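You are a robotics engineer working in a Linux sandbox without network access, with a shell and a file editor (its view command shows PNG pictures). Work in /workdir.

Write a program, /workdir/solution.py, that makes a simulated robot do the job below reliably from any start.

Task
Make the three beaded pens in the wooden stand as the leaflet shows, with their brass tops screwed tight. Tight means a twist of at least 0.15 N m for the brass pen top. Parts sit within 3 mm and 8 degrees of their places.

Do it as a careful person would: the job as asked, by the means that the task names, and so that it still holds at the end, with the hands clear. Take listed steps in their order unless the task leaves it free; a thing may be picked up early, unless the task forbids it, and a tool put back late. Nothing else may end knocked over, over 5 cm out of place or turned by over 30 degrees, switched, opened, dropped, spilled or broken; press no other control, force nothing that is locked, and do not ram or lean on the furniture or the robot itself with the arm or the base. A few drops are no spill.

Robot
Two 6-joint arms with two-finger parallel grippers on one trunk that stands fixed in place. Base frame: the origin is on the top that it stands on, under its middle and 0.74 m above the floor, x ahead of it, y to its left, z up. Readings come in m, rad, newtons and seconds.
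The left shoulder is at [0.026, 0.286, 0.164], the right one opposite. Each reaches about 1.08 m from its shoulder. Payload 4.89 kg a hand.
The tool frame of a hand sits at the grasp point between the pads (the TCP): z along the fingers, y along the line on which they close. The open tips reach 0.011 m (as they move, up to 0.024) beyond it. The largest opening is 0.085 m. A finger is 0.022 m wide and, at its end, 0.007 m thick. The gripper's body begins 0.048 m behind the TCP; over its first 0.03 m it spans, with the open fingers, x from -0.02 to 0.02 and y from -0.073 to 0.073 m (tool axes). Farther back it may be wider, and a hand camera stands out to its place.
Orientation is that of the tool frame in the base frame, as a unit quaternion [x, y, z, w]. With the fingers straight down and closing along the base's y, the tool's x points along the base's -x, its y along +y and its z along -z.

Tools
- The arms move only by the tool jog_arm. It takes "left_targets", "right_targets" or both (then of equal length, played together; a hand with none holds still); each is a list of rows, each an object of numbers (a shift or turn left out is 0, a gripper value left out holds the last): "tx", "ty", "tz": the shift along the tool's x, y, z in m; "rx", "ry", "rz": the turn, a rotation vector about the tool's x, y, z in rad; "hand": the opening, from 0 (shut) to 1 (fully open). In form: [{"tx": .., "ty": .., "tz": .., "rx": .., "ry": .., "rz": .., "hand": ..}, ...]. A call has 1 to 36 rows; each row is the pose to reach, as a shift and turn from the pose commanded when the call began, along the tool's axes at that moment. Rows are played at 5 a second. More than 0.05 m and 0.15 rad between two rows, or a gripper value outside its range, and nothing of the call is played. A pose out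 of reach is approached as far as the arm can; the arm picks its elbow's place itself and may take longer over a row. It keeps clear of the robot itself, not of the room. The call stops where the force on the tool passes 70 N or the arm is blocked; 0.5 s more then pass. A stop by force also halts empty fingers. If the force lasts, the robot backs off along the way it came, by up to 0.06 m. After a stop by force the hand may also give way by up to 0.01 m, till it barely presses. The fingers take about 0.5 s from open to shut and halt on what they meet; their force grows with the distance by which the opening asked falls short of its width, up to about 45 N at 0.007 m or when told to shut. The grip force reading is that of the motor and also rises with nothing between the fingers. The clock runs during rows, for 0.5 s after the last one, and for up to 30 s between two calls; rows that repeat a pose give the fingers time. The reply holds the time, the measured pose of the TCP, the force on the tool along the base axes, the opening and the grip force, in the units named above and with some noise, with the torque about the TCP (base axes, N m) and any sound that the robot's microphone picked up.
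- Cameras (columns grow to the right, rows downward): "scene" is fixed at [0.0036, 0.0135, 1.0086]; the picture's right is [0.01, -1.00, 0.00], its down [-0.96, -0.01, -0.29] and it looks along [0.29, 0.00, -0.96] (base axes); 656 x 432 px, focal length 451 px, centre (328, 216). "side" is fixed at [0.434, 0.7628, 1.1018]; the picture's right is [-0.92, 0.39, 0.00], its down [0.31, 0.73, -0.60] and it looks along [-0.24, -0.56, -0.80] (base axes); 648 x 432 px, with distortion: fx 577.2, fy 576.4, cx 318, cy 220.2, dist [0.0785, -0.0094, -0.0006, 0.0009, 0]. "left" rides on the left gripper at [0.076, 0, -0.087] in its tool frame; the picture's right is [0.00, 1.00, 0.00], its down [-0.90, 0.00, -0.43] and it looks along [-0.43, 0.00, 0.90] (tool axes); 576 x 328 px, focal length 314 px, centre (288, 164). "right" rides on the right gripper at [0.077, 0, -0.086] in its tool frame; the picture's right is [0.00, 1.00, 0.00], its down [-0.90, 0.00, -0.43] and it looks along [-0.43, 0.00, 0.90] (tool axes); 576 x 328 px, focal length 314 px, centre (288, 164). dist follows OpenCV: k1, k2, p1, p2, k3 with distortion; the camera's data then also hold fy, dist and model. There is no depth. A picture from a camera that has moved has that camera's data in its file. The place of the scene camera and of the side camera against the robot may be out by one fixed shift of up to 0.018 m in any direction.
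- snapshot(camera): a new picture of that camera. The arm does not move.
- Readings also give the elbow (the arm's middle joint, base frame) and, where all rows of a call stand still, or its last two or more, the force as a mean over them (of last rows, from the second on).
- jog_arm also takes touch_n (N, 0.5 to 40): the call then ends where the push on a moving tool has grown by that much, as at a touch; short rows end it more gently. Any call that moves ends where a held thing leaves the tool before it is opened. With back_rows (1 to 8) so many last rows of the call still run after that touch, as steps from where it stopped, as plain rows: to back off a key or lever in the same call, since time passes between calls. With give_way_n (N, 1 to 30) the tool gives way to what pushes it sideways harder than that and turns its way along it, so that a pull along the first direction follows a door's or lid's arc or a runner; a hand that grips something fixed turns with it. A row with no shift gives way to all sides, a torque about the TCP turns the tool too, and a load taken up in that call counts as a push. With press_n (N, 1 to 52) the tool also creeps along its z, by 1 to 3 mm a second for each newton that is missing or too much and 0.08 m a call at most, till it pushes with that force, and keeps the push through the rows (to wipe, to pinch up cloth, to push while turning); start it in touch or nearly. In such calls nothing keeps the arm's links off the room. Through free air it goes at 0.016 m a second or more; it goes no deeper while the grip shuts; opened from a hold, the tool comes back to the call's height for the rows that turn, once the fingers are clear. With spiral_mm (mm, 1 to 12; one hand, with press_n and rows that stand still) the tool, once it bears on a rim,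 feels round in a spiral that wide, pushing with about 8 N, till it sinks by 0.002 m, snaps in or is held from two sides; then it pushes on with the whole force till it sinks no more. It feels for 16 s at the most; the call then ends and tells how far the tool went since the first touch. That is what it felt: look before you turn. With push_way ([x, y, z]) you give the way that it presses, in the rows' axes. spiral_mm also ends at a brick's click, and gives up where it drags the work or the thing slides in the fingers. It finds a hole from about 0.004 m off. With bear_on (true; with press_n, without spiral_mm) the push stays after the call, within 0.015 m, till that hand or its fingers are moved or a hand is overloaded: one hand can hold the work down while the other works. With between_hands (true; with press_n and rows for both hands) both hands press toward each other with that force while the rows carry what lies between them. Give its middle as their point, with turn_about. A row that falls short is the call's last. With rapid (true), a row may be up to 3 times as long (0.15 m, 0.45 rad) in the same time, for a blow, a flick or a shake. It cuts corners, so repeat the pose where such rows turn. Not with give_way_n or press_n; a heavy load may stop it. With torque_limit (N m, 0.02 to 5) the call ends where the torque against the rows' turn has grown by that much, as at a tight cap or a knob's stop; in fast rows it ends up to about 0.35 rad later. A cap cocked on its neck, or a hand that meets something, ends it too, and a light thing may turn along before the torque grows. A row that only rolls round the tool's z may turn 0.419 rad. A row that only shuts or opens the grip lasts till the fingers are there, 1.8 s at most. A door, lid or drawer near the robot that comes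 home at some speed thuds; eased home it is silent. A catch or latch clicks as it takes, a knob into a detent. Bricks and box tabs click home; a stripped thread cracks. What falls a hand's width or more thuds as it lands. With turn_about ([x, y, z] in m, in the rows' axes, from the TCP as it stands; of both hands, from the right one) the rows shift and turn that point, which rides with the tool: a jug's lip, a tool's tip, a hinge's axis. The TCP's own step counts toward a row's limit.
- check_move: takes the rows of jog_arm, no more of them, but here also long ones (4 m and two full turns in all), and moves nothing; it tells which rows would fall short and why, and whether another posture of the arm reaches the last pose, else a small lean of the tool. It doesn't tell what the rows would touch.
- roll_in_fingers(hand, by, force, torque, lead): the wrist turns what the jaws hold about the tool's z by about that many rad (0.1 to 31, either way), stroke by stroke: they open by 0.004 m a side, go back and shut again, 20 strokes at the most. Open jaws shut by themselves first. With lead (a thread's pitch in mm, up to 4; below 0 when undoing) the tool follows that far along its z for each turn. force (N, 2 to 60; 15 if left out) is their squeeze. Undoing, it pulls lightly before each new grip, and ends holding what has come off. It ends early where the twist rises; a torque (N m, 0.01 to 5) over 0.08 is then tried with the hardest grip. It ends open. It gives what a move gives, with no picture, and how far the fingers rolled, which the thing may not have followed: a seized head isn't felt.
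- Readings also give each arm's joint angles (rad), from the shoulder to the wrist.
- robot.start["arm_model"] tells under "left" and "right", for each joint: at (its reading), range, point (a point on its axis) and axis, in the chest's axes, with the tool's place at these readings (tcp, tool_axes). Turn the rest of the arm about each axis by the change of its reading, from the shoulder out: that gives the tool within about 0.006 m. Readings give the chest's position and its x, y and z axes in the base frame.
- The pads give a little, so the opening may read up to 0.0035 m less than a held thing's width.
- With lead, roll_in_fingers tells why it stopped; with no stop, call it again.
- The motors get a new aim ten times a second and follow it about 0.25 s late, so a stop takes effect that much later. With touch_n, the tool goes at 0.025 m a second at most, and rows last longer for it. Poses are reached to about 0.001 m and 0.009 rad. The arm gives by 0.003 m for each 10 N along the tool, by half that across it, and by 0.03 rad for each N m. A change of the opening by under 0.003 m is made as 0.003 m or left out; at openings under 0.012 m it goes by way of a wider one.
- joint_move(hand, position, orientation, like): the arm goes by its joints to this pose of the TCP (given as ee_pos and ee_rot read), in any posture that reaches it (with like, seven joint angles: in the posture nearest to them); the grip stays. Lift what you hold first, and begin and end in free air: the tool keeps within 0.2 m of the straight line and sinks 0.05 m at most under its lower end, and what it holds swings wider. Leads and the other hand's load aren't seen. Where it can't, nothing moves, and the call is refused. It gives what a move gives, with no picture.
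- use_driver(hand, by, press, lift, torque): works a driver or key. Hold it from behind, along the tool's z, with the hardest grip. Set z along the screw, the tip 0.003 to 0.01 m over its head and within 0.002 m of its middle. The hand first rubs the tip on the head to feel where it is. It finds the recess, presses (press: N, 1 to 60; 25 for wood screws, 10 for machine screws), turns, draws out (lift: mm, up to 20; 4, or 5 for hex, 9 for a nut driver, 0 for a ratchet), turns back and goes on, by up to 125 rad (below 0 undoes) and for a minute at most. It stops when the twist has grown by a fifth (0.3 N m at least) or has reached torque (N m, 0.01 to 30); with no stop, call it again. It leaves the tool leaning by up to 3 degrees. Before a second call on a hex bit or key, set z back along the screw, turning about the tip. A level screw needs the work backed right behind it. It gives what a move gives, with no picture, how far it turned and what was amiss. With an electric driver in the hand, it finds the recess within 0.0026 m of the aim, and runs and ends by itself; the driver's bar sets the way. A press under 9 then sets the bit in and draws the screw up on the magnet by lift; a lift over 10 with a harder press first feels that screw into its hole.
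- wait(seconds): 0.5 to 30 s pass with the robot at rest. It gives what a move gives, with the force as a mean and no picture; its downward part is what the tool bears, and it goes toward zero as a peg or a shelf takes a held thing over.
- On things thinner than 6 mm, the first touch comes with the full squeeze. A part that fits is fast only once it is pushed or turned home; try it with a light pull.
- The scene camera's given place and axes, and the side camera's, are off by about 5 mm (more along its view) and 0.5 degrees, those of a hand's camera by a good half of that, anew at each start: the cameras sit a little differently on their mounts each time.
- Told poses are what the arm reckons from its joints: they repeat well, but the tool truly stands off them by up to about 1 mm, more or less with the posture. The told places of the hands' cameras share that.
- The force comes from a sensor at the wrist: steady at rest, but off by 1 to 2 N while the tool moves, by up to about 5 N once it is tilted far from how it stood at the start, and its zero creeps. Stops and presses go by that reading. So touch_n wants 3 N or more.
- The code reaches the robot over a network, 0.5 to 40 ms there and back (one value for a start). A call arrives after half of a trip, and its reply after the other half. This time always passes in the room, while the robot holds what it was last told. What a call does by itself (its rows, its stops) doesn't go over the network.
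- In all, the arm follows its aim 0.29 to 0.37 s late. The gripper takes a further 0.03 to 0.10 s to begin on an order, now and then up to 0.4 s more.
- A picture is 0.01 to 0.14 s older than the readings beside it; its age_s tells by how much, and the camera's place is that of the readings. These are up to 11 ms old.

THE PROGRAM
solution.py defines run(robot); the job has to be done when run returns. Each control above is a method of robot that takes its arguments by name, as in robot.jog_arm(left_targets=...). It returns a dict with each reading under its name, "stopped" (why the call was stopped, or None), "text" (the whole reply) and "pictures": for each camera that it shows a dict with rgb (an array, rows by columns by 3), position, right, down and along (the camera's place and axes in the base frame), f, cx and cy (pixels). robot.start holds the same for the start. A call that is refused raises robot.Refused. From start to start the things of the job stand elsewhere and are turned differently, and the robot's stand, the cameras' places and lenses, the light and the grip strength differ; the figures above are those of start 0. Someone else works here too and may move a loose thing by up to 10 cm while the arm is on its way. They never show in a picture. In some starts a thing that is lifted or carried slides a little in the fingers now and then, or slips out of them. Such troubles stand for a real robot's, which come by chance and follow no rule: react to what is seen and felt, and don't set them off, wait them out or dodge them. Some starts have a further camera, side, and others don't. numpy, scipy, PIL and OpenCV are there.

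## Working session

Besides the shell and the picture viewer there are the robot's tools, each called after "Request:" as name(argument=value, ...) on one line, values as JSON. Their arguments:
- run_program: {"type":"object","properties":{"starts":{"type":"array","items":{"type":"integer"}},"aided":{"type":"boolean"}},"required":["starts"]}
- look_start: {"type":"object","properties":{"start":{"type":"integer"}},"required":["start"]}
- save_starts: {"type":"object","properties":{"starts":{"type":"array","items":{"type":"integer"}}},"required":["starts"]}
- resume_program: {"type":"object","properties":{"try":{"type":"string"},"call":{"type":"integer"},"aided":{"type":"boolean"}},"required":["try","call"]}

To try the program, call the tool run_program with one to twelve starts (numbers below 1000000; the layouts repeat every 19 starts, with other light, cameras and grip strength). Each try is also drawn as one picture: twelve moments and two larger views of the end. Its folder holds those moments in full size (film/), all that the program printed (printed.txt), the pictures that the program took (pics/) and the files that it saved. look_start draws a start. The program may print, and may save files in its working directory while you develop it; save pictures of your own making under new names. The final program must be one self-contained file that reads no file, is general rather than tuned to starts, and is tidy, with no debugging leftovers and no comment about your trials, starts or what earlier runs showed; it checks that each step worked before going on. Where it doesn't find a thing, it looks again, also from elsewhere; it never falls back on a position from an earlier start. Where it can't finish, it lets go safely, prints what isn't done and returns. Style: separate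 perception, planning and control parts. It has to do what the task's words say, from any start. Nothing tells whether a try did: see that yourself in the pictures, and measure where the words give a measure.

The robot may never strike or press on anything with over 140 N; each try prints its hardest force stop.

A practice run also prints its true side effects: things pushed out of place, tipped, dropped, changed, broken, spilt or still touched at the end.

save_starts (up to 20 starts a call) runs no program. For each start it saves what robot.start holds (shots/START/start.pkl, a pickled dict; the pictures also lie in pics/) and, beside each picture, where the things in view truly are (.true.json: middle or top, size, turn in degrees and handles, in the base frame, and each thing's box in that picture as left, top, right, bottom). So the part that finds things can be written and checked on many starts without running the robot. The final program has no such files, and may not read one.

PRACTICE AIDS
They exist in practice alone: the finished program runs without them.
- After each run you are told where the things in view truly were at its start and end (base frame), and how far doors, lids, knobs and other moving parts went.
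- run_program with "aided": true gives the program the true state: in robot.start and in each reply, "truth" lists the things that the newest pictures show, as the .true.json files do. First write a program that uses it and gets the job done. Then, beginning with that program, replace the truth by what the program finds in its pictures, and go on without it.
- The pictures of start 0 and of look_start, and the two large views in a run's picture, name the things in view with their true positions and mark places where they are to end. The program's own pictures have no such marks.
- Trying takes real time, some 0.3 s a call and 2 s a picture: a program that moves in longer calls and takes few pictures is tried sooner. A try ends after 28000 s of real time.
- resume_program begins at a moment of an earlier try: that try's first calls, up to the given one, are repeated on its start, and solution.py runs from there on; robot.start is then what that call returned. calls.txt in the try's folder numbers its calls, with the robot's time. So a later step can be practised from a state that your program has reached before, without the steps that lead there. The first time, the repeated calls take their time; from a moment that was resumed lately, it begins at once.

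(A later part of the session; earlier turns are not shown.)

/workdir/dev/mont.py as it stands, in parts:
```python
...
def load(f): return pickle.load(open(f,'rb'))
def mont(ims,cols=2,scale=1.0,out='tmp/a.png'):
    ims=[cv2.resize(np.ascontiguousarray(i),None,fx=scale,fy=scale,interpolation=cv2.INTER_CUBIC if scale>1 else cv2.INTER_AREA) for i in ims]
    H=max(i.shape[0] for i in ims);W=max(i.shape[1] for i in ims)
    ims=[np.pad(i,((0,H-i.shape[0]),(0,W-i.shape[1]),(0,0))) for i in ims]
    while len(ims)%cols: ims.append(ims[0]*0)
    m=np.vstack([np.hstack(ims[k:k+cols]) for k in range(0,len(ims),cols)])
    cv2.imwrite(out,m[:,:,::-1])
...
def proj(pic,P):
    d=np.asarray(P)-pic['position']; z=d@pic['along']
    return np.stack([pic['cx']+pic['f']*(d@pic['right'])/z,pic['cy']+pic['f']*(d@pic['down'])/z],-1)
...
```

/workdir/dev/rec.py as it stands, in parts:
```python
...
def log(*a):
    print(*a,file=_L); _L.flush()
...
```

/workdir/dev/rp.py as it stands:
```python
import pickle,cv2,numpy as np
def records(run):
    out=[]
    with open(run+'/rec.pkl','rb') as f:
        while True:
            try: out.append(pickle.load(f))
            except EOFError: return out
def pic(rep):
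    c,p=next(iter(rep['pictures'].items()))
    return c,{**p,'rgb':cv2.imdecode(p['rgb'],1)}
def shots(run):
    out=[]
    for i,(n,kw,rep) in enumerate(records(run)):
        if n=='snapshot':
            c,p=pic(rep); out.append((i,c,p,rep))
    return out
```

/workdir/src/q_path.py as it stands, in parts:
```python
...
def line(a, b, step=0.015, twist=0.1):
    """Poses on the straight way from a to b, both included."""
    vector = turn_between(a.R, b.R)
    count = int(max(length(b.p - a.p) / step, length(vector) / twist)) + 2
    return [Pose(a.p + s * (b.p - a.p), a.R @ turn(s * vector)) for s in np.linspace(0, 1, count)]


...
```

View /workdir/tmp/a.png

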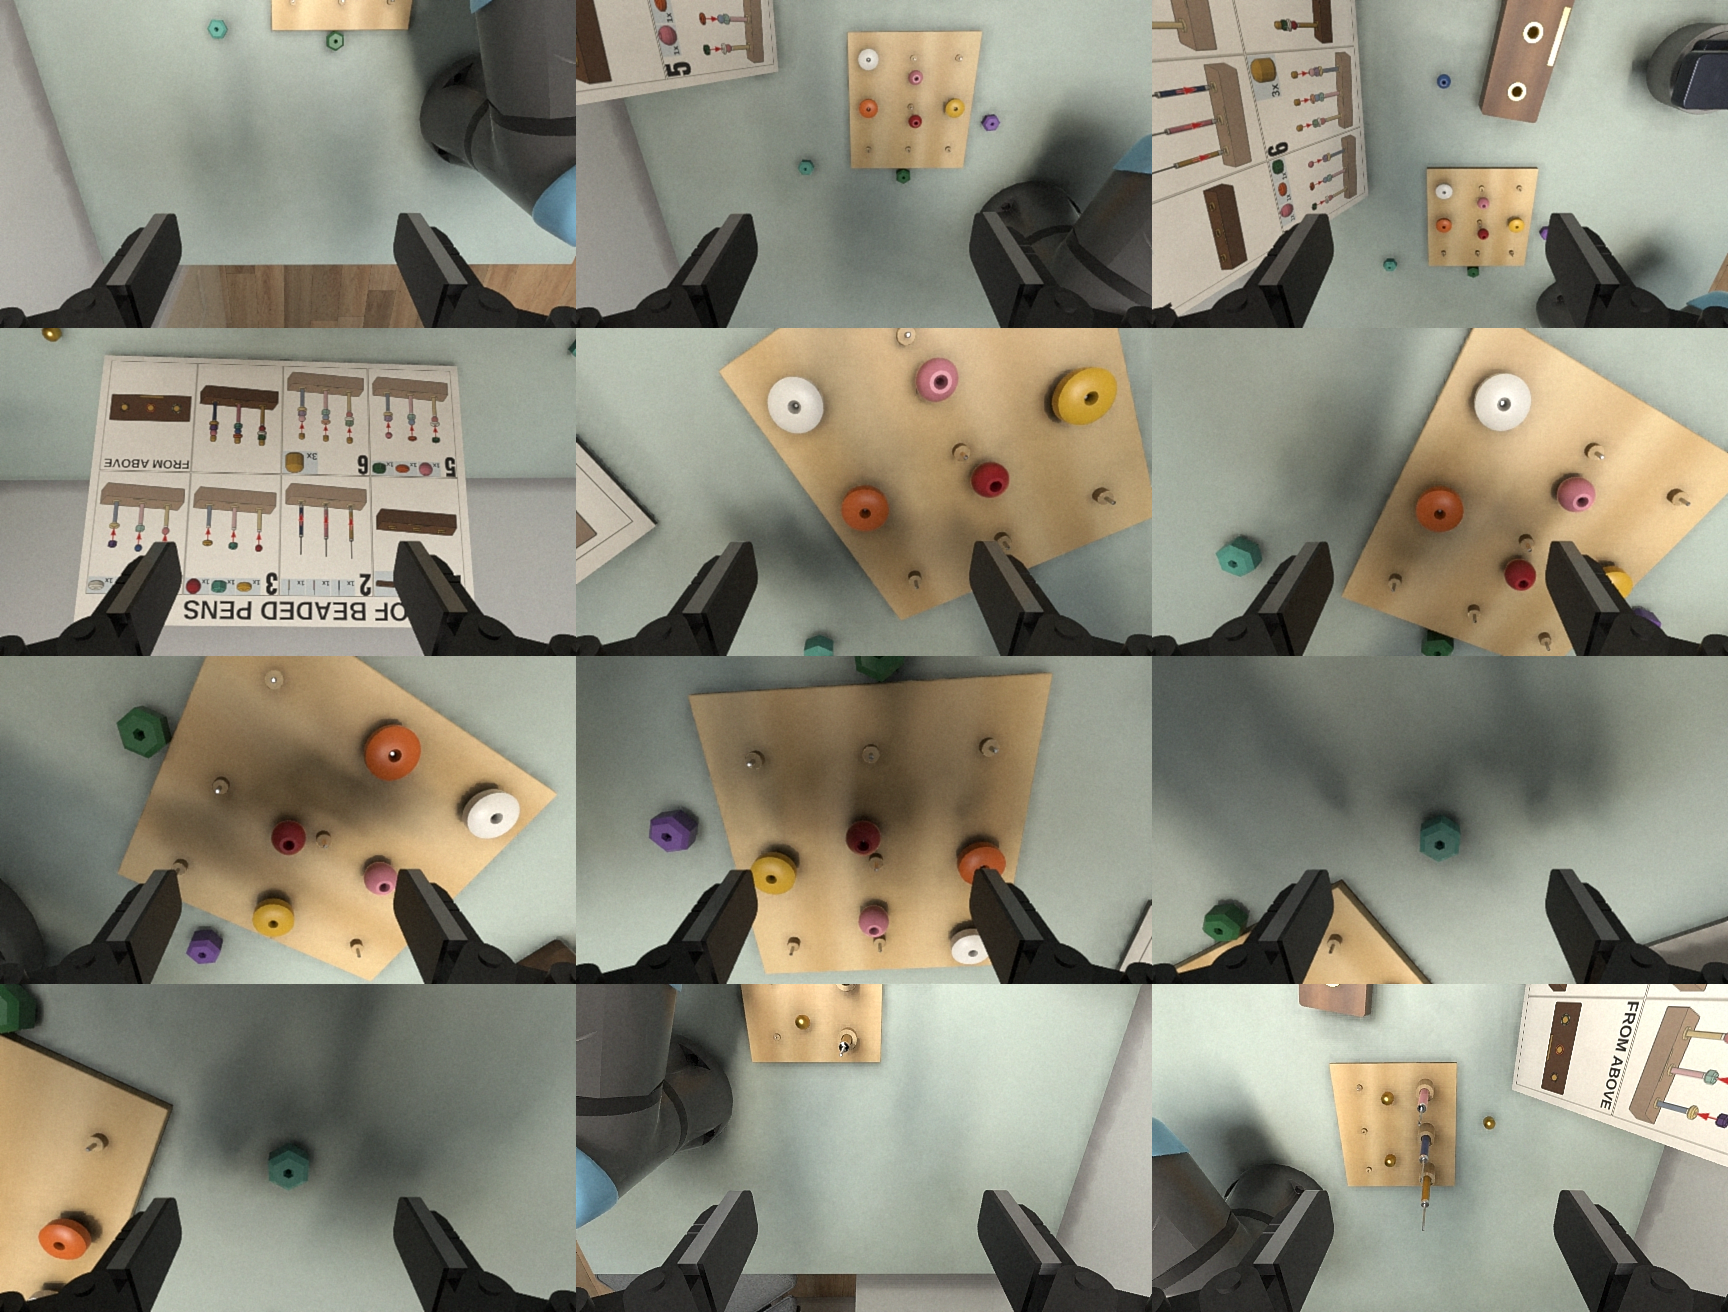

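```bash
cd /workdir && cat > dev/data.py <<'E'
"""cache of the perception data: per start, list of views + truth"""
import sys,glob,pickle,os,re
sys.path.insert(0,os.path.dirname(__file__))
from rp import *
from scipy.spatial.transform import Rotation
def build():
    D={}
    for run in sorted(glob.glob('runs/01[456]_start*')):
        k=int(run.split('start')[1]); r=records(run)
        close={int(m[1]):m[2] for m in re.finditer(r'CLOSE (\d+) (.*)',open(run+'/log.txt').read())}
        T={}
        for x in r[0][2]['truth']:
            n=x['name']
            while n in T: n+='+'
            T[n]=x
        views=[]; last=r[0][2]
        for i,(n,kw,rep) in enumerate(r):
            if n=='jog_arm': last=rep
            if n=='snapshot':
                c,p=pic(rep)
                kind='close' if i in close else ('leaflet' if len(views)==3 else 'survey')
                views.append(dict(hand=c,pic=p,kind=kind,name=close.get(i),p=np.array(last[c+'_ee_pos']),R=Rotation.from_quat(last[c+'_ee_rot']).as_matrix(),opening=last[c+'_opening'],reading={k:v for k,v in last.items() if k not in('truth','pictures','text')}))
        D[k]=dict(T=T,views=views,start={k:v for k,v in r[0][2].items()})
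    pickle.dump(D,open('tmp/data.pkl','wb'))
def data(): return pickle.load(open('/workdir/tmp/data.pkl','rb'))
if __name__=='__main__': build()
E
python3 dev/data.py && python3 - <<'E'
import sys; sys.path.insert(0,'dev')
from data import *; from mont import *
D=data()
ims=[]
for k in sorted(D):
    v=[v for v in D[k]['views'] if v['kind']=='leaflet'][0]
    im=v['pic']['rgb'][::-1,::-1][150:310,90:500].copy()
    cv2.putText(im,str(k),(2,14),0,0.5,(255,0,0),2)
    ims.append(im)
    print(k,len(D[k]['views']),len(D[k]['T']),end='; ')
print(set(tuple(sorted(D[k]['T'])) for k in D))
mont(ims,4,1.15)
E
```

```text
0 13 16; 1 15 16; 2 13 16; 3 15 16; 4 13 16; 5 11 16; 6 15 16; 7 15 16; 8 13 16; 9 15 16; 10 13 16; 11 15 16; 12 13 16; 13 15 16; 14 11 16; 15 13 16; 16 11 16; 17 15 16; 18 15 16; {('blue beadable pen', 'blue round bead', 'brass pen top', 'brass pen top+', 'brass pen top++', 'gold beadable pen', 'green faceted bead', 'orange disc bead', 'pink beadable pen', 'pink round bead', 'purple faceted bead', 'red round bead', 'teal faceted bead', 'white disc bead', 'wooden pen stand', 'yellow disc bead')}
```

View /workdir/tmp/a.png

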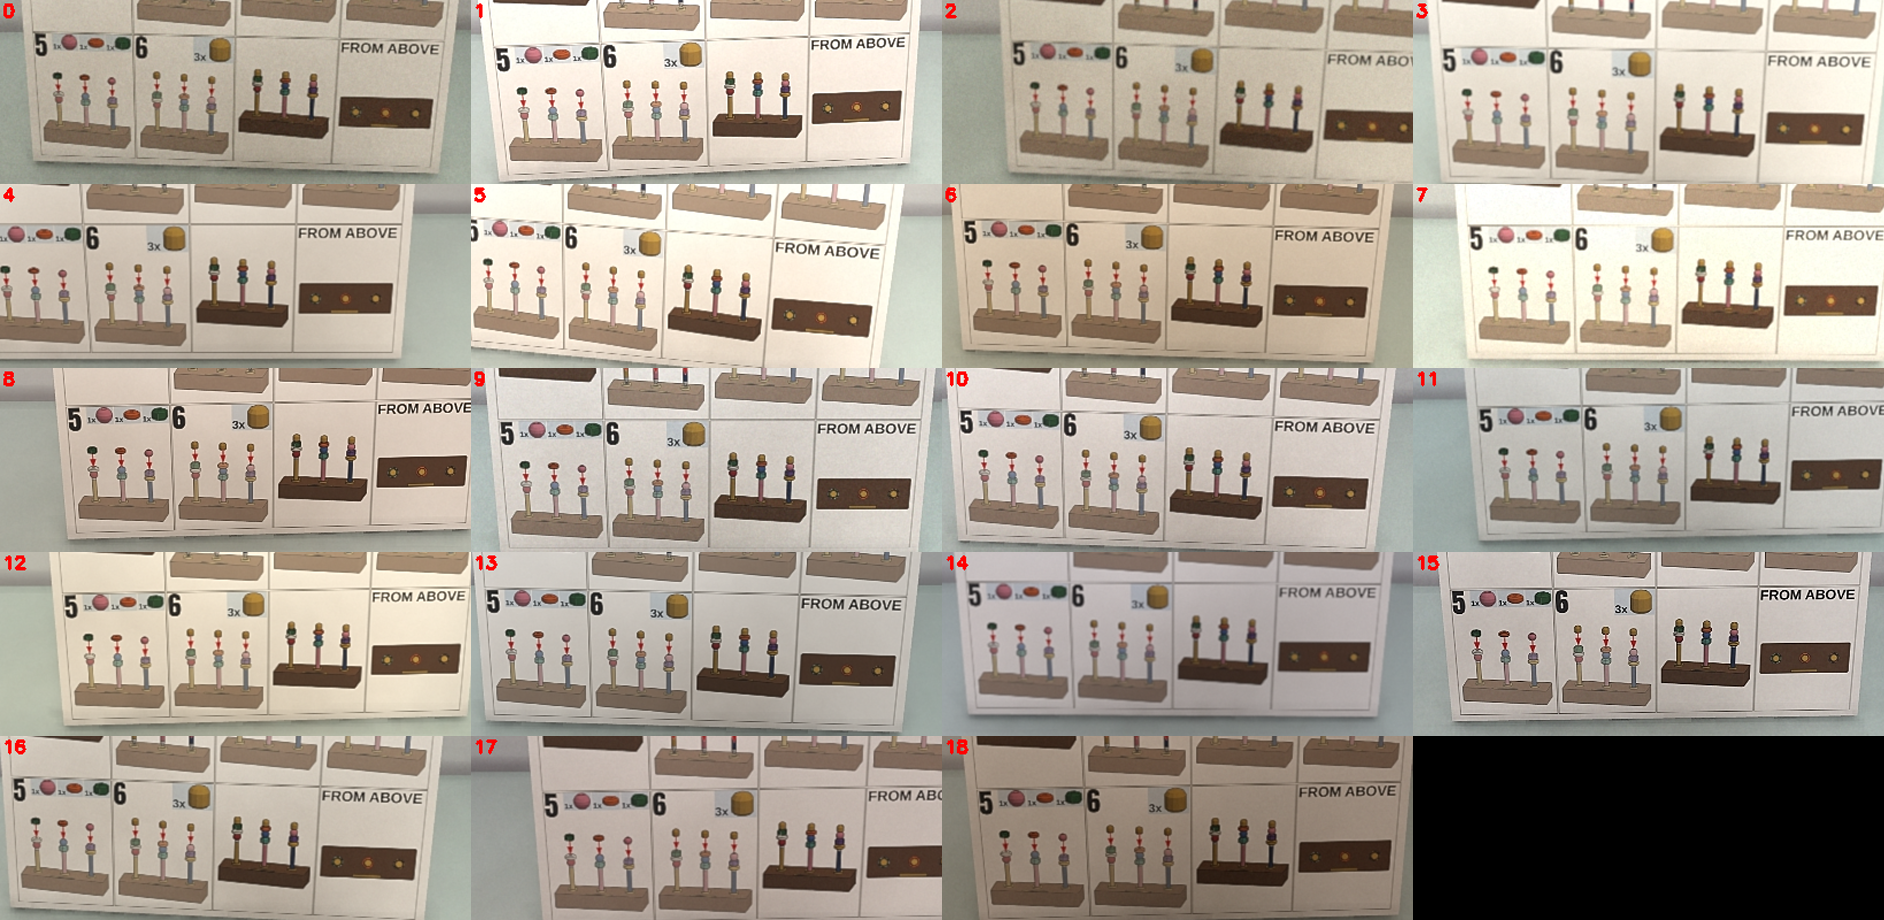

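```bash
cd /workdir && python3 - <<'E'
import sys; sys.path.insert(0,'dev')
from data import *; from mont import *
D=data()
ims=[]
for k in (1,7,14):
    v=[v for v in D[k]['views'] if v['kind']=='close'][0]
    im=v['pic']['rgb']
    im=(255*(im/255.)**0.6).astype(np.uint8)
    ims+= [im[190:328,70:210],im[190:328,366:506]]
mont([ims[i] for i in (0,1,2,3,4,5)],3,4)
E
```

```text
(no output)
```

View /workdir/tmp/a.png

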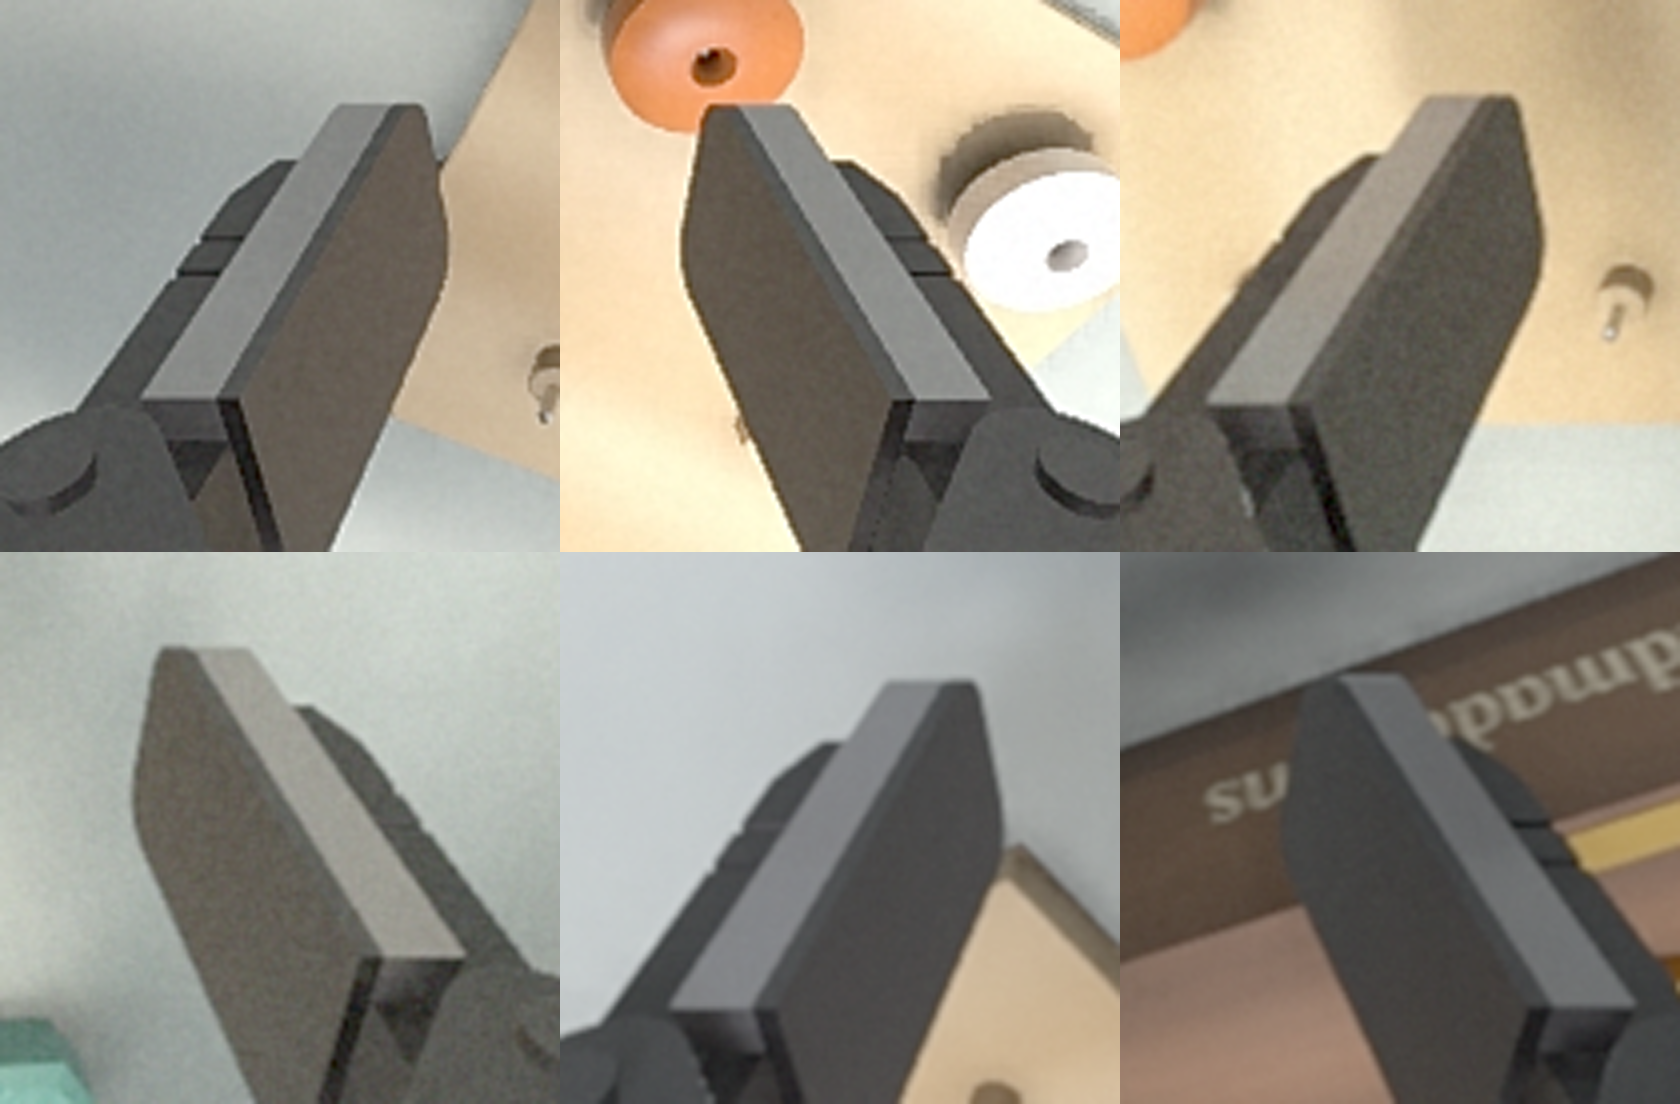

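```bash
cd /workdir && python3 - <<'E'
import sys; sys.path.insert(0,'dev')
from data import *; from mont import *
D=data()
ims=[]
for k in (1,4,7,14,16,18):
    vs=[v for v in D[k]['views'] if v['kind']=='survey']
    ims+=[vs[i]['pic']['rgb'] for i in (1,4,5)]
mont(ims,3,1)
E
```

```text
(no output)
```

View /workdir/tmp/a.png

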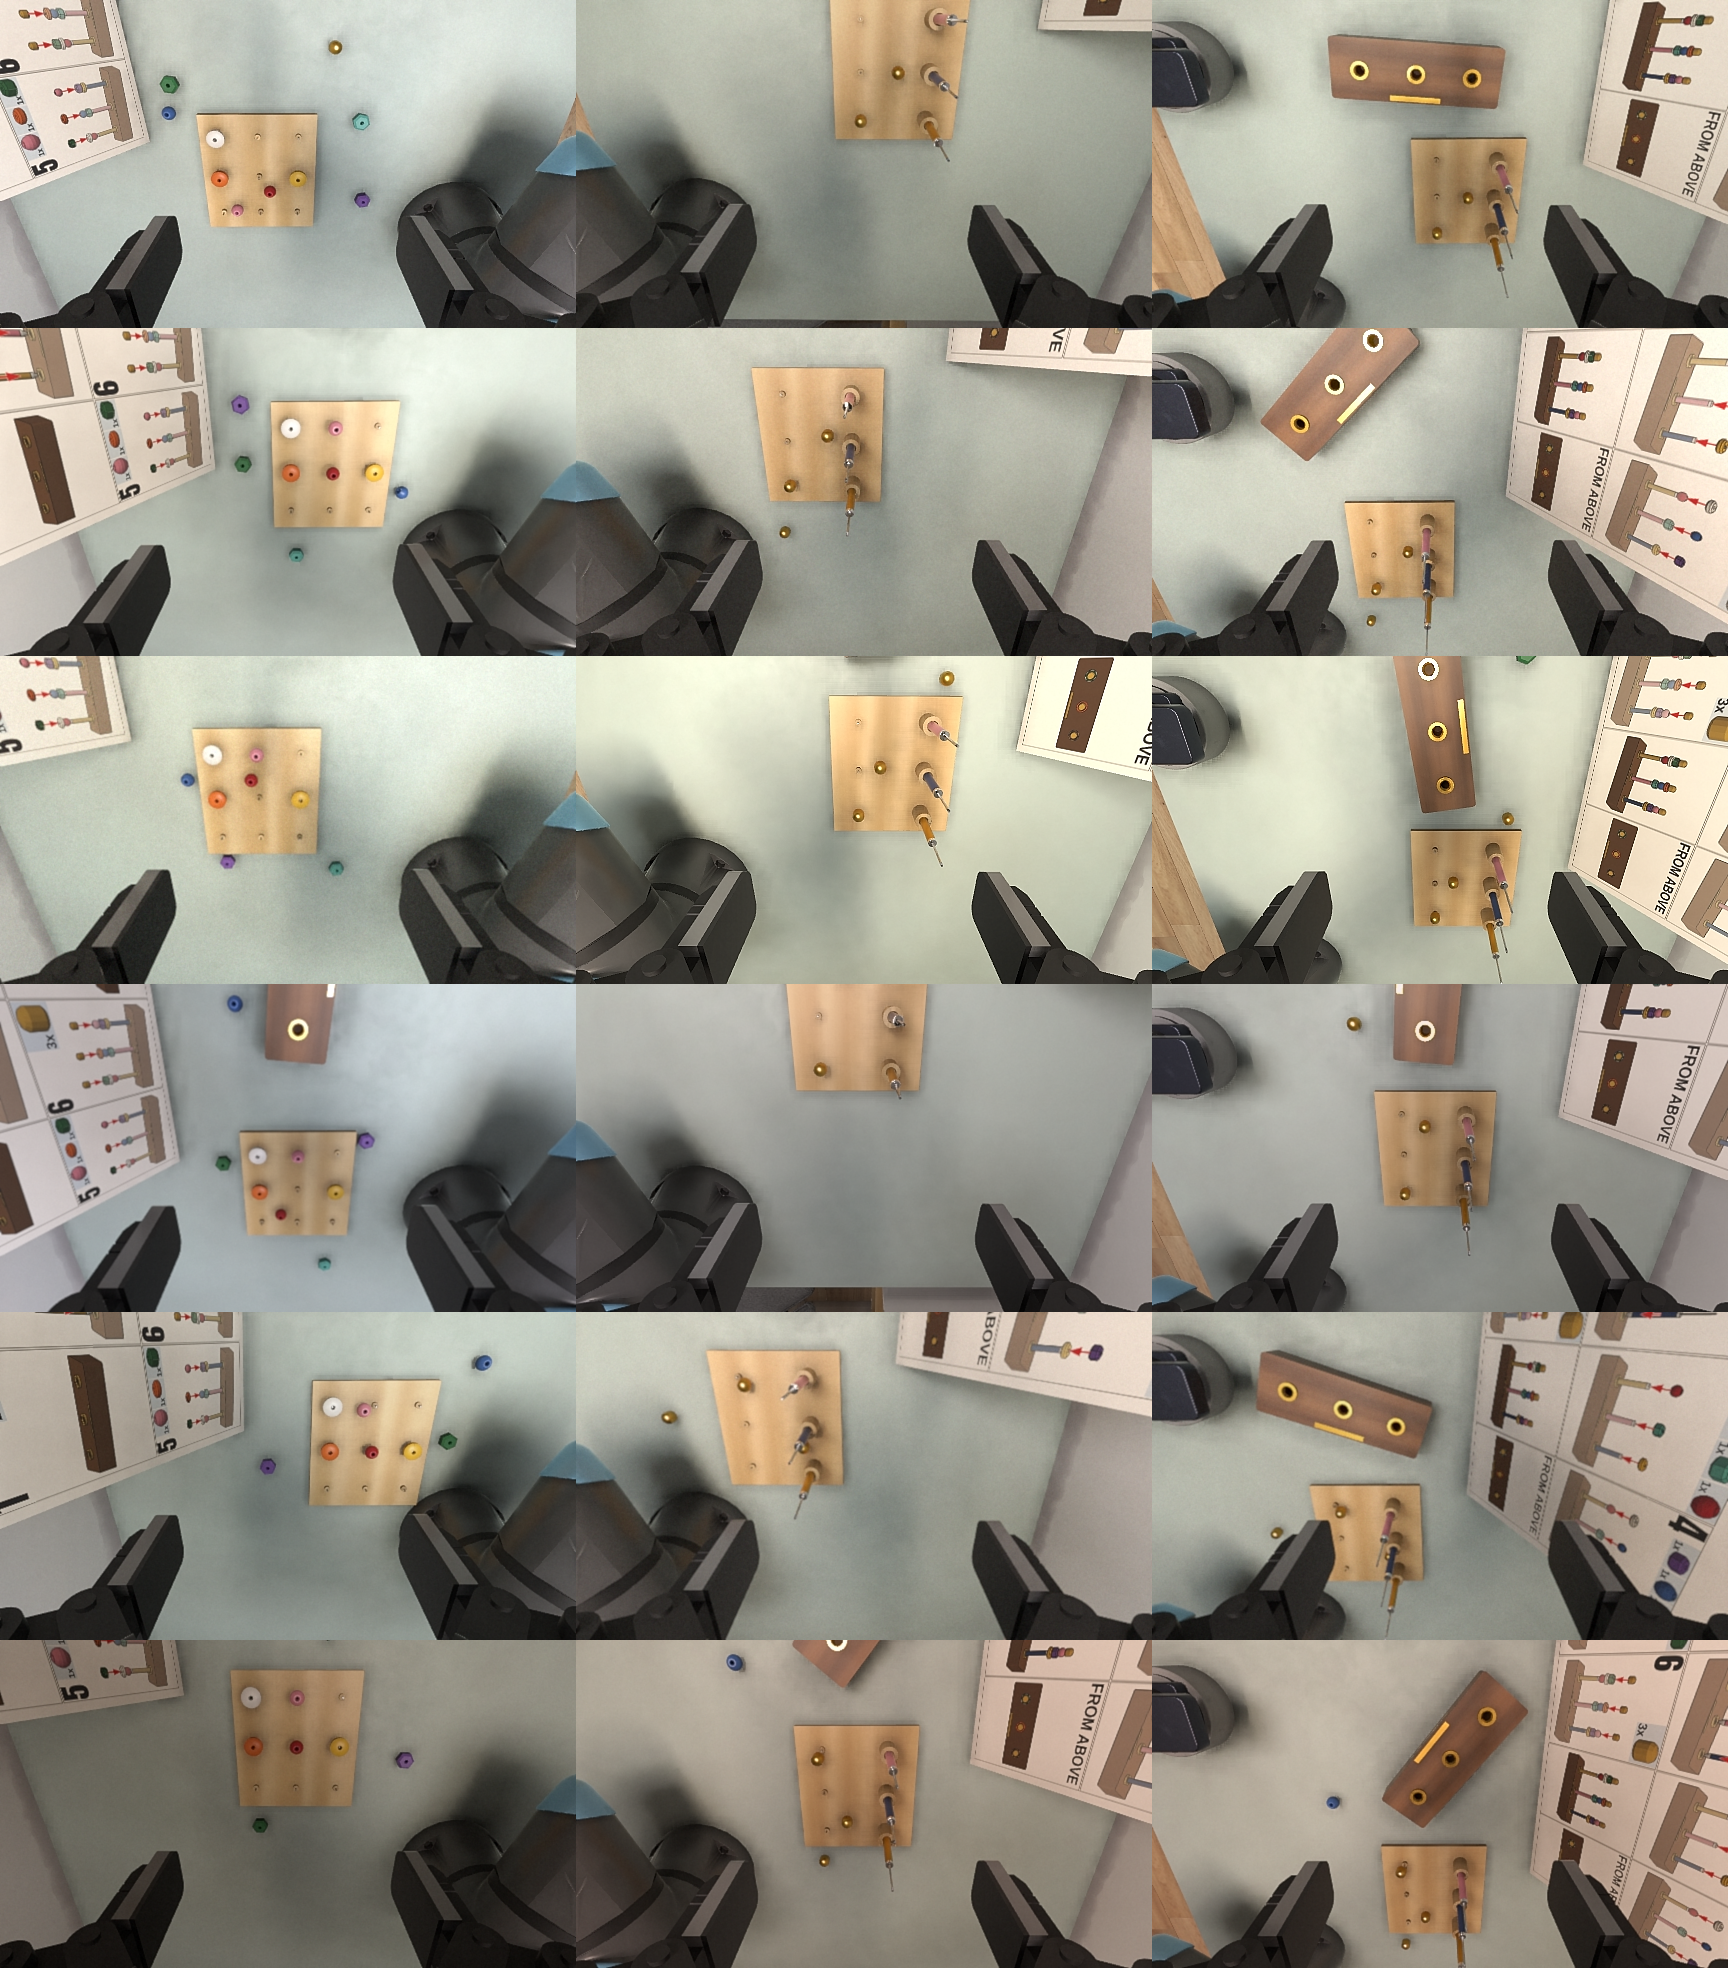

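```bash
cd /workdir && cat > tmp/col.py <<'E'
import sys; sys.path.insert(0,'dev')
from data import *; from mont import *
D=data()
def table(v):
    p=v['pic']; X,Y=np.meshgrid(np.arange(.15,.42,.005),np.arange(-.5,.5,.005)); P=np.stack([X,Y,0*X],-1).reshape(-1,3)
    P=P[(P-p['position'])@p['along']>0.02]
    uv=proj(p,P).astype(int); ok=(uv[:,0]>=0)&(uv[:,0]<576)&(uv[:,1]>=0)&(uv[:,1]<200)
    c=p['rgb'][uv[ok,1],uv[ok,0]].astype(float)+1
    ch=np.log(c[:,[0,2]]/c[:,1:2]); good=(np.abs(ch).max(1)<0.2)&(c[:,1]>70)
    return np.median(ch[good],0),np.percentile(c[good,1],60),good.mean()
if __name__=='__main__':
  for k in sorted(D):
    s=''
    for v in D[k]['views']:
        if v['kind']=='leaflet': continue
        ch,b,g=table(v)
        if v['kind']=='survey' or v['hand']=='left': s+=' %s%s %3d %3d %3d|'%(v['hand'][0],v['kind'][0],ch[0]*100,ch[1]*100,b)
    print(k,s[:190])
E
python3 tmp/col.py
```

```text
0  ls  -4  -7 171| ls  -4  -7 152| ls  -4  -7 167| lc  -3  -8 176| lc  -3  -8 162| lc  -4  -8 146| lc  -3  -8 161| lc  -4  -7 111| lc  -4  -8 106| rs  -5  -6 195| rs  -4  -7 205| rs  -4  -6 20
1  ls  -3  -4 172| ls  -4  -3 205| ls  -3  -3 181| lc  -3  -4 165| lc  -4  -3 126| lc  -3  -4 174| lc  -3  -4 223| lc  -3  -4 222| lc  -3  -4 181| rs  -1  -7 162| rs  -2  -7 163| rs  -1  -7 19
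2  ls  -2  -9 171| ls  -2  -8 194| ls  -2  -8 187| lc  -2 -11 148| lc  -2 -11 149| lc  -2 -10 172| lc  -2  -9 208| lc  -2 -10 161| lc  -2 -11 132| rs   1 -12 170| rs   2 -13 166| rs   2 -12 18
3  ls  -5  -5 193| ls  -5  -5 209| ls  -4  -5 206| lc  -4  -5 228| lc  -5  -4 243| lc  -5  -6 153| lc  -4  -6 201| lc  -4  -6 178| lc  -4  -7 138| rs  -5  -3 175| rs  -4  -4 185| rs  -4  -4 19
4  ls  -3  -5 187| ls  -3  -6 212| ls  -3  -5 193| lc  -2  -7 179| lc  -3  -6 215| lc  -3  -6 128| lc  -3  -7 129| lc  -2  -7 171| lc  -2  -6 192| rs  -1  -7 152| rs  -1  -7 181| rs   0  -7 19
5  ls  -2  -5 222| ls   0  -5 255| ls  -2  -5 217| lc  -3  -5 207| lc   0  -1 255| lc   0  -6 255| lc  -1  -7 220| rs  -1  -5 160| rs  -1  -5 174| rs   0  -5 182|
6  ls   0 -11 164| ls   0 -11 176| ls   0 -11 176| lc   0 -13 134| lc  -1 -11 163| lc   0 -11 137| lc   0 -11 173| lc   1 -12 169| lc   0 -12 188| lc   0 -12 163| lc   0 -12 146| rs  -1 -10 15
7  ls  -3  -7 218| ls  -3  -6 225| ls  -2  -5 244| lc  -3  -7 227| lc   0   0 256| lc  -2  -7 244| lc  -2  -7 243| lc  -4  -7 161| lc  -3  -7 203| rs  -1 -10 185| rs  -1 -10 209| rs  -1 -10 21
8  ls  -1  -6 157| ls  -1  -5 178| ls   0  -5 188| lc   0  -7 179| lc   0  -8 170| lc   0  -6 176| lc  -1  -6 102| lc   0  -7 155| lc  -1  -6 109| rs   0  -5 134| rs   0  -5 164| rs   0  -5 16
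9  ls  -6  -2 180| ls  -7  -1 196| ls  -6  -1 202| lc  -7  -1 135| lc  -6  -2 174| lc  -8  -1 138| lc  -6  -2 195| lc  -6  -2 160| lc  -6  -2 191| lc  -7  -2 135| lc  -6  -2 168| rs  -5  -4 23
10  ls  -4  -2 154| ls  -5  -1 187| ls  -4  -1 193| lc  -4  -2 138| lc  -4  -2 143| lc  -4  -2 132| lc  -5  -2 129| lc  -6   0 132| lc  -4  -2 164| rs  -3  -2 145| rs  -3  -2 152| rs  -3  -2 17
11  ls  -8  -1 166| ls  -9  -1 174| ls  -8  -1 204| lc  -8  -2 138| lc -10   0 126| lc  -9  -1 187| lc  -9  -1 163| lc  -8  -2 153| lc  -8  -2 157| lc -10   0  97| lc  -8   0 144| rs  -7  -1 16
12  ls  -3  -8 179| ls  -4  -8 194| ls  -3  -8 218| lc   0  -4 256| lc  -4  -8 199| lc  -3  -9 219| lc  -2  -8 230| lc  -3  -9 209| lc  -3  -9 203| rs   1 -10 174| rs   2 -10 160| rs   2  -9 18
13  ls  -6  -2 172| ls  -6  -1 199| ls  -7  -1 195| lc  -6  -2 197| lc  -6  -3 141| lc  -6  -2 202| lc  -6  -2 206| lc  -6  -3 200| lc  -6  -3 170| rs  -3  -4 169| rs  -3  -4 164| rs  -3  -4 20
14  ls  -4   0 162| ls  -5   0 168| ls  -4   1 174| lc  -6   1 127| lc  -5   0 149| lc  -4   0 171| lc  -4   0 152| rs   0  -3 144| rs   0  -3 156| rs   0  -3 171|
15  ls  -4  -1 181| ls  -5  -1 197| ls  -5  -1 175| lc  -5  -2 144| lc  -4  -2 160| lc  -5  -1 194| lc  -3  -3 185| lc  -5  -1 162| lc  -5  -1 177| rs   0  -6 180| rs   0  -5 186| rs   0  -5 19
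16  ls  -4  -5 159| ls  -4  -5 163| ls  -3  -5 180| lc  -3  -7 157| lc  -4  -6 197| lc  -2  -8 163| lc  -3  -8 167| rs  -1  -6 152| rs  -1  -6 169| rs   0  -6 164|
17  ls  -2  -3 152| ls  -2  -2 182| ls  -2  -2 172| lc  -2  -3 184| lc  -1  -4 194| lc  -2  -3 107| lc  -1  -4  73| lc  -3  -2  93| lc  -1  -3  87| rs  -3  -5 151| rs  -3  -4 169| rs  -3  -4 19
18  ls   2 -10 111| ls   2  -9 122| ls   2  -9 138| lc   2 -10 133| lc   2 -10 127| lc   2  -9 121| lc   2 -10 129| lc   2 -10 115| lc   2 -10 128| rs   5  -9 149| rs   5  -9 157| rs   5  -9 17
```

```bash
cd /workdir && python3 - <<'E'
import sys; sys.path.insert(0,'dev')
from data import *; from mont import *
D=data()
ims=[]
for k,idx in ((5,(1,2,4,5,6,7)),(7,(5,6,7)),(12,(4,5,8)),(17,(6,7,8))):
    ims+=[D[k]['views'][i]['pic']['rgb'] for i in idx]
mont(ims,3,1)
E
```

```text
(no output)
```

View /workdir/tmp/a.png

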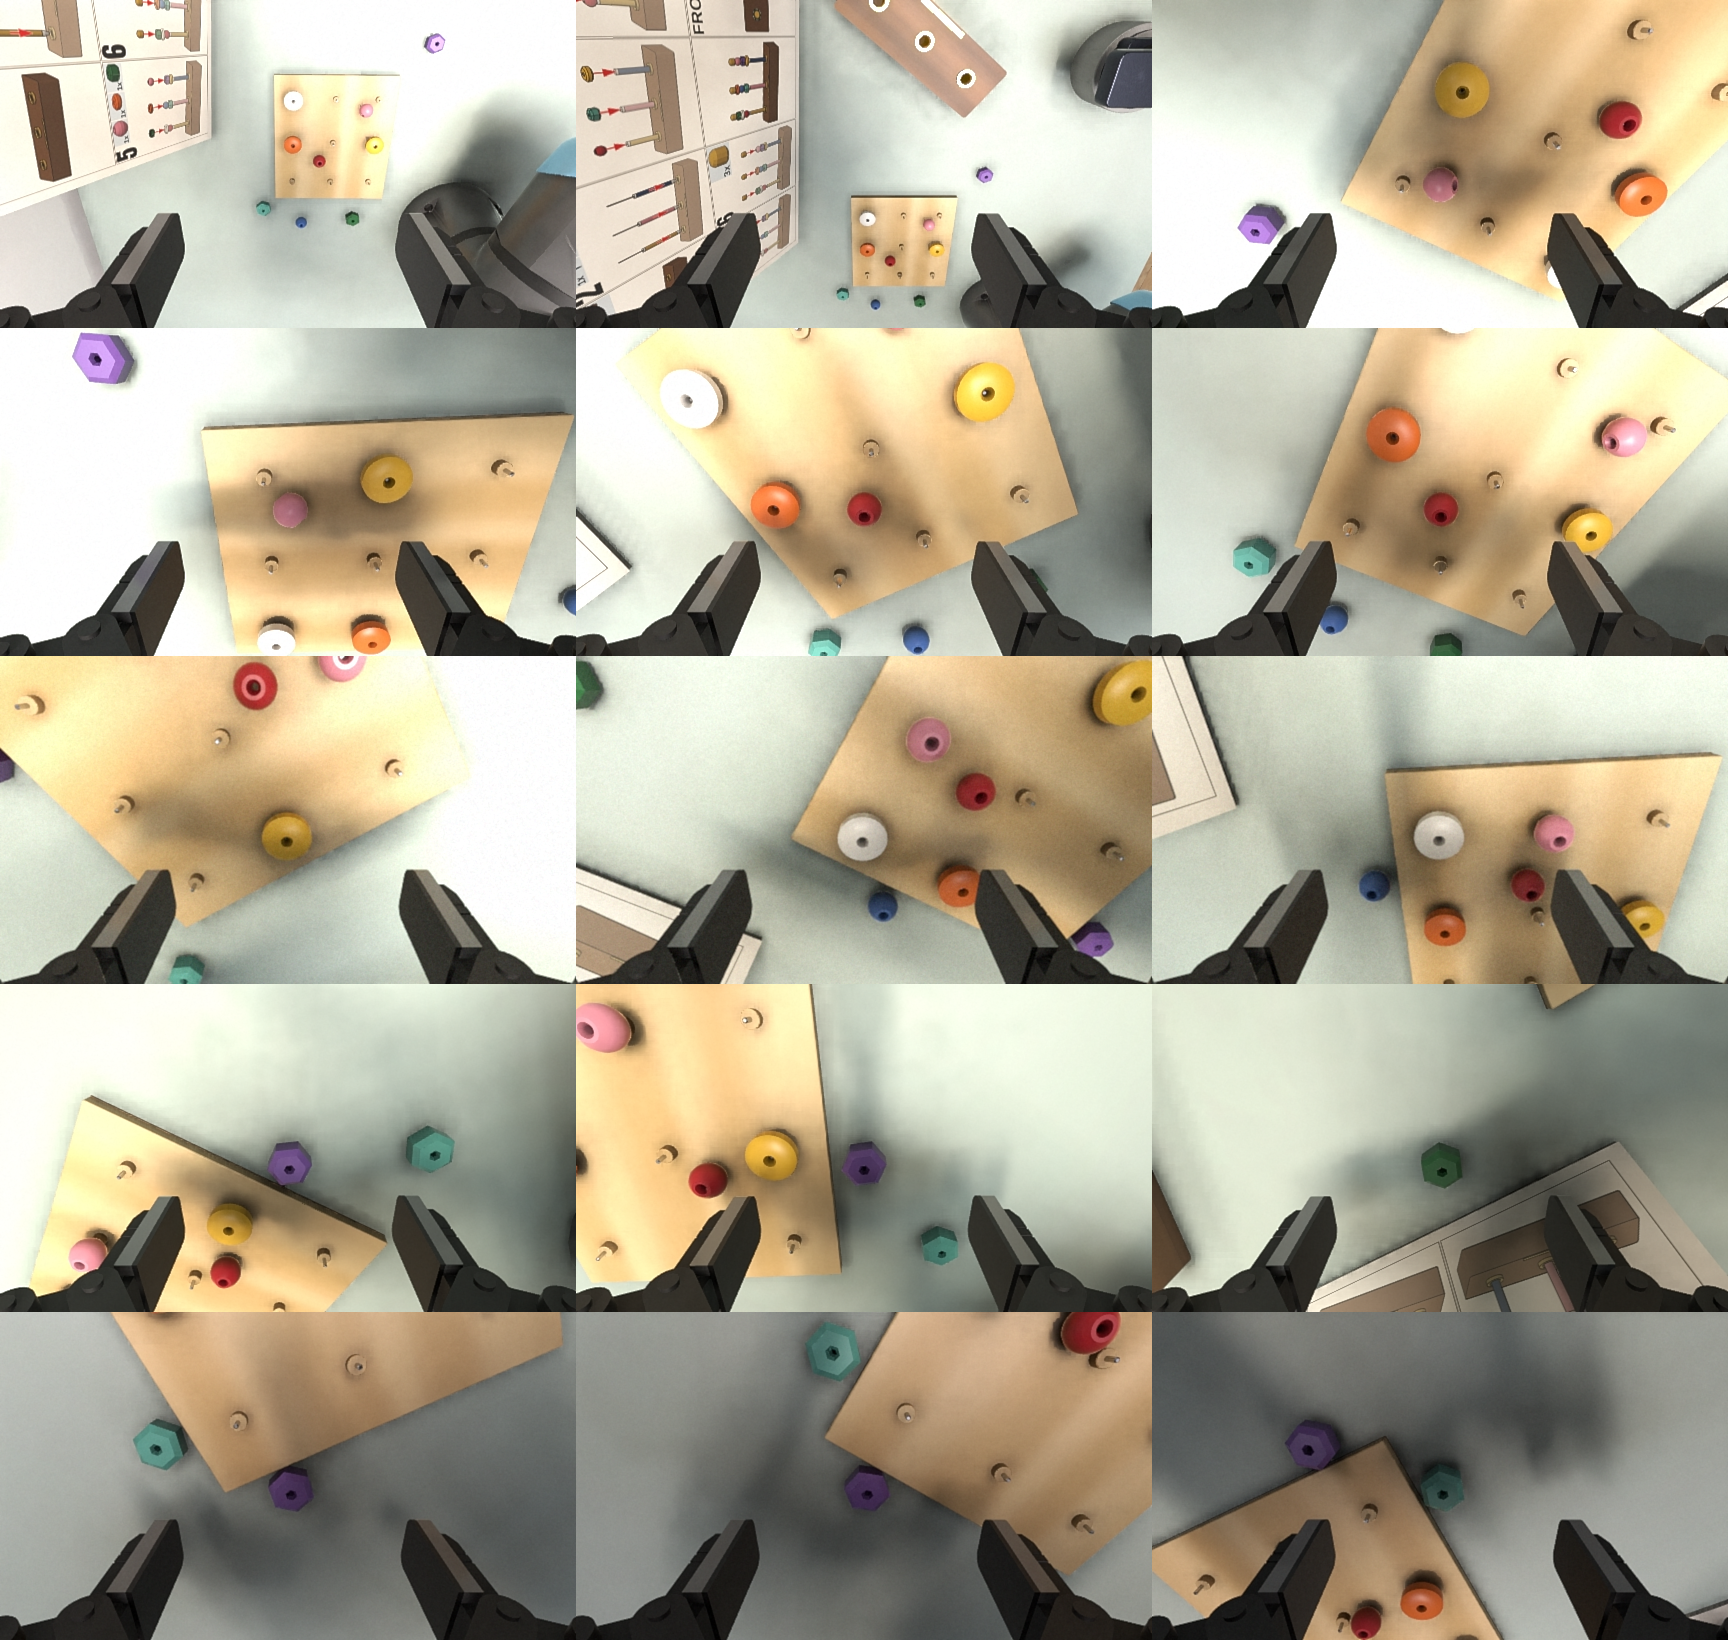

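```bash
cd /workdir && cat > tmp/col2.py <<'E'
import sys; sys.path.insert(0,'dev'); sys.path.insert(0,'tmp')
from data import *; from mont import *
from col import table,D
import collections
S=collections.defaultdict(list)
for k in D:
  for h in ('left','right'):
    vs=[v for v in D[k]['views'] if v['hand']==h and v['kind']!='leaflet']
    tb=np.median([table(v)[0] for v in vs if v['kind']=='survey'],0)
    for v in vs:
        p=v['pic']
        for n,t in D[k]['T'].items():
            c=np.array(t['centre'])
            if 'stand' in n:
                a=np.radians(t['yaw']); c=c+[0,0,.02]+np.array([np.cos(a),np.sin(a),0])*.03
            if 'beadable' in n: c=c*[1,1,0]+[0,0,.06]
            d=(c-p['position'])@p['along']
            if d<.05: continue
            u=proj(p,c); r=(.0065 if 'beadable' not in n else .002)*p['f']/d
            if not(20<u[0]<556 and 10<u[1]<190): continue
            Y,X=np.mgrid[:328,:576]; m=np.hypot(X+.5-u[0],Y+.5-u[1])<r
            px=p['rgb'][m].astype(float)+6
            ch=np.median(np.log(px[:,[0,2]]/px[:,1:2]),0)-tb
            S[n.strip('+')].append([*ch,np.median(px.max(1))/table(v)[1],v['kind']=='close'])
            if n=='white disc bead':
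                u=proj(p,c+[-.027,.03,-.01]).astype(int)
                if 5<u[0]<570 and 5<u[1]<195:
                    px=p['rgb'][u[1]-3:u[1]+4,u[0]-3:u[0]+4].reshape(-1,3).astype(float)+6
                    S['board'].append([*(np.median(np.log(px[:,[0,2]]/px[:,1:2]),0)-tb),np.median(px.max(1))/table(v)[1],v['kind']=='close'])
im=np.full((900,1300,3),255,np.uint8)
cols={'red':(200,0,0),'white':(0,0,0),'green':(0,130,0),'teal':(0,200,180),'blue r':(0,0,255),'orange':(255,120,0),'yellow':(230,200,0),'purple':(140,0,200),'pink r':(255,120,200),'brass':(120,100,0),'gold':(255,0,255),'pink b':(150,60,100),'blue b':(0,0,90),'wooden':(90,40,20),'board':(150,150,150)}
for n,a in S.items():
    a=np.array(a); print('%-22s'%n,len(a),np.percentile(a[:,:3],[3,50,97],axis=0).T.round(2).tolist())
    col=[c for q,c in cols.items() if n.startswith(q)][0]
    for x in a: cv2.circle(im,(int(450+x[0]*500),int(350-x[1]*400)),3,col,-1 if x[3] else 1)
cv2.line(im,(450,0),(450,900),(0,0,0));cv2.line(im,(0,350),(1300,350),(0,0,0))
cv2.imwrite('tmp/a.png',im[:,:,::-1])
E
python3 tmp/col2.py
```

```text
purple faceted bead    52 [[0.19, 0.32, 0.37], [0.3, 0.52, 0.58], [0.5, 0.82, 1.15]]
red round bead         65 [[0.55, 1.08, 1.24], [-0.13, 0.06, 0.11], [0.42, 0.69, 1.17]]
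white disc bead        50 [[0.03, 0.08, 0.09], [-0.01, 0.01, 0.07], [0.77, 1.19, 1.54]]
board                  45 [[0.07, 0.19, 0.22], [-0.25, -0.22, -0.18], [0.79, 1.07, 1.35]]
green faceted bead     55 [[-0.45, -0.35, -0.11], [-0.36, -0.29, -0.1], [0.39, 0.59, 0.98]]
blue round bead        48 [[-0.28, -0.22, 0.0], [0.14, 0.42, 0.47], [0.47, 0.72, 1.07]]
orange disc bead       57 [[0.57, 0.68, 0.72], [-0.6, -0.48, -0.32], [0.66, 1.01, 1.41]]
yellow disc bead       60 [[0.11, 0.27, 0.29], [-0.89, -0.75, -0.54], [0.72, 1.13, 1.62]]
pink round bead        58 [[0.3, 0.48, 0.53], [-0.07, 0.12, 0.14], [0.57, 1.02, 1.36]]
wooden pen stand       32 [[0.23, 0.31, 0.34], [-0.21, -0.16, -0.1], [0.6, 0.77, 1.0]]
teal faceted bead      51 [[-0.43, -0.38, -0.25], [-0.06, -0.04, -0.01], [0.47, 0.84, 1.37]]
gold beadable pen      19 [[0.11, 0.39, 0.45], [-0.99, -0.7, -0.01], [0.73, 0.92, 1.11]]
pink beadable pen      20 [[0.29, 0.4, 0.46], [-0.15, 0.03, 0.07], [0.78, 1.03, 1.13]]
blue beadable pen      20 [[0.01, 0.12, 0.22], [-0.16, 0.15, 0.27], [0.39, 0.5, 0.9]]
brass pen top          100 [[0.19, 0.31, 0.37], [-0.91, -0.78, -0.35], [0.61, 0.78, 1.03]]
```

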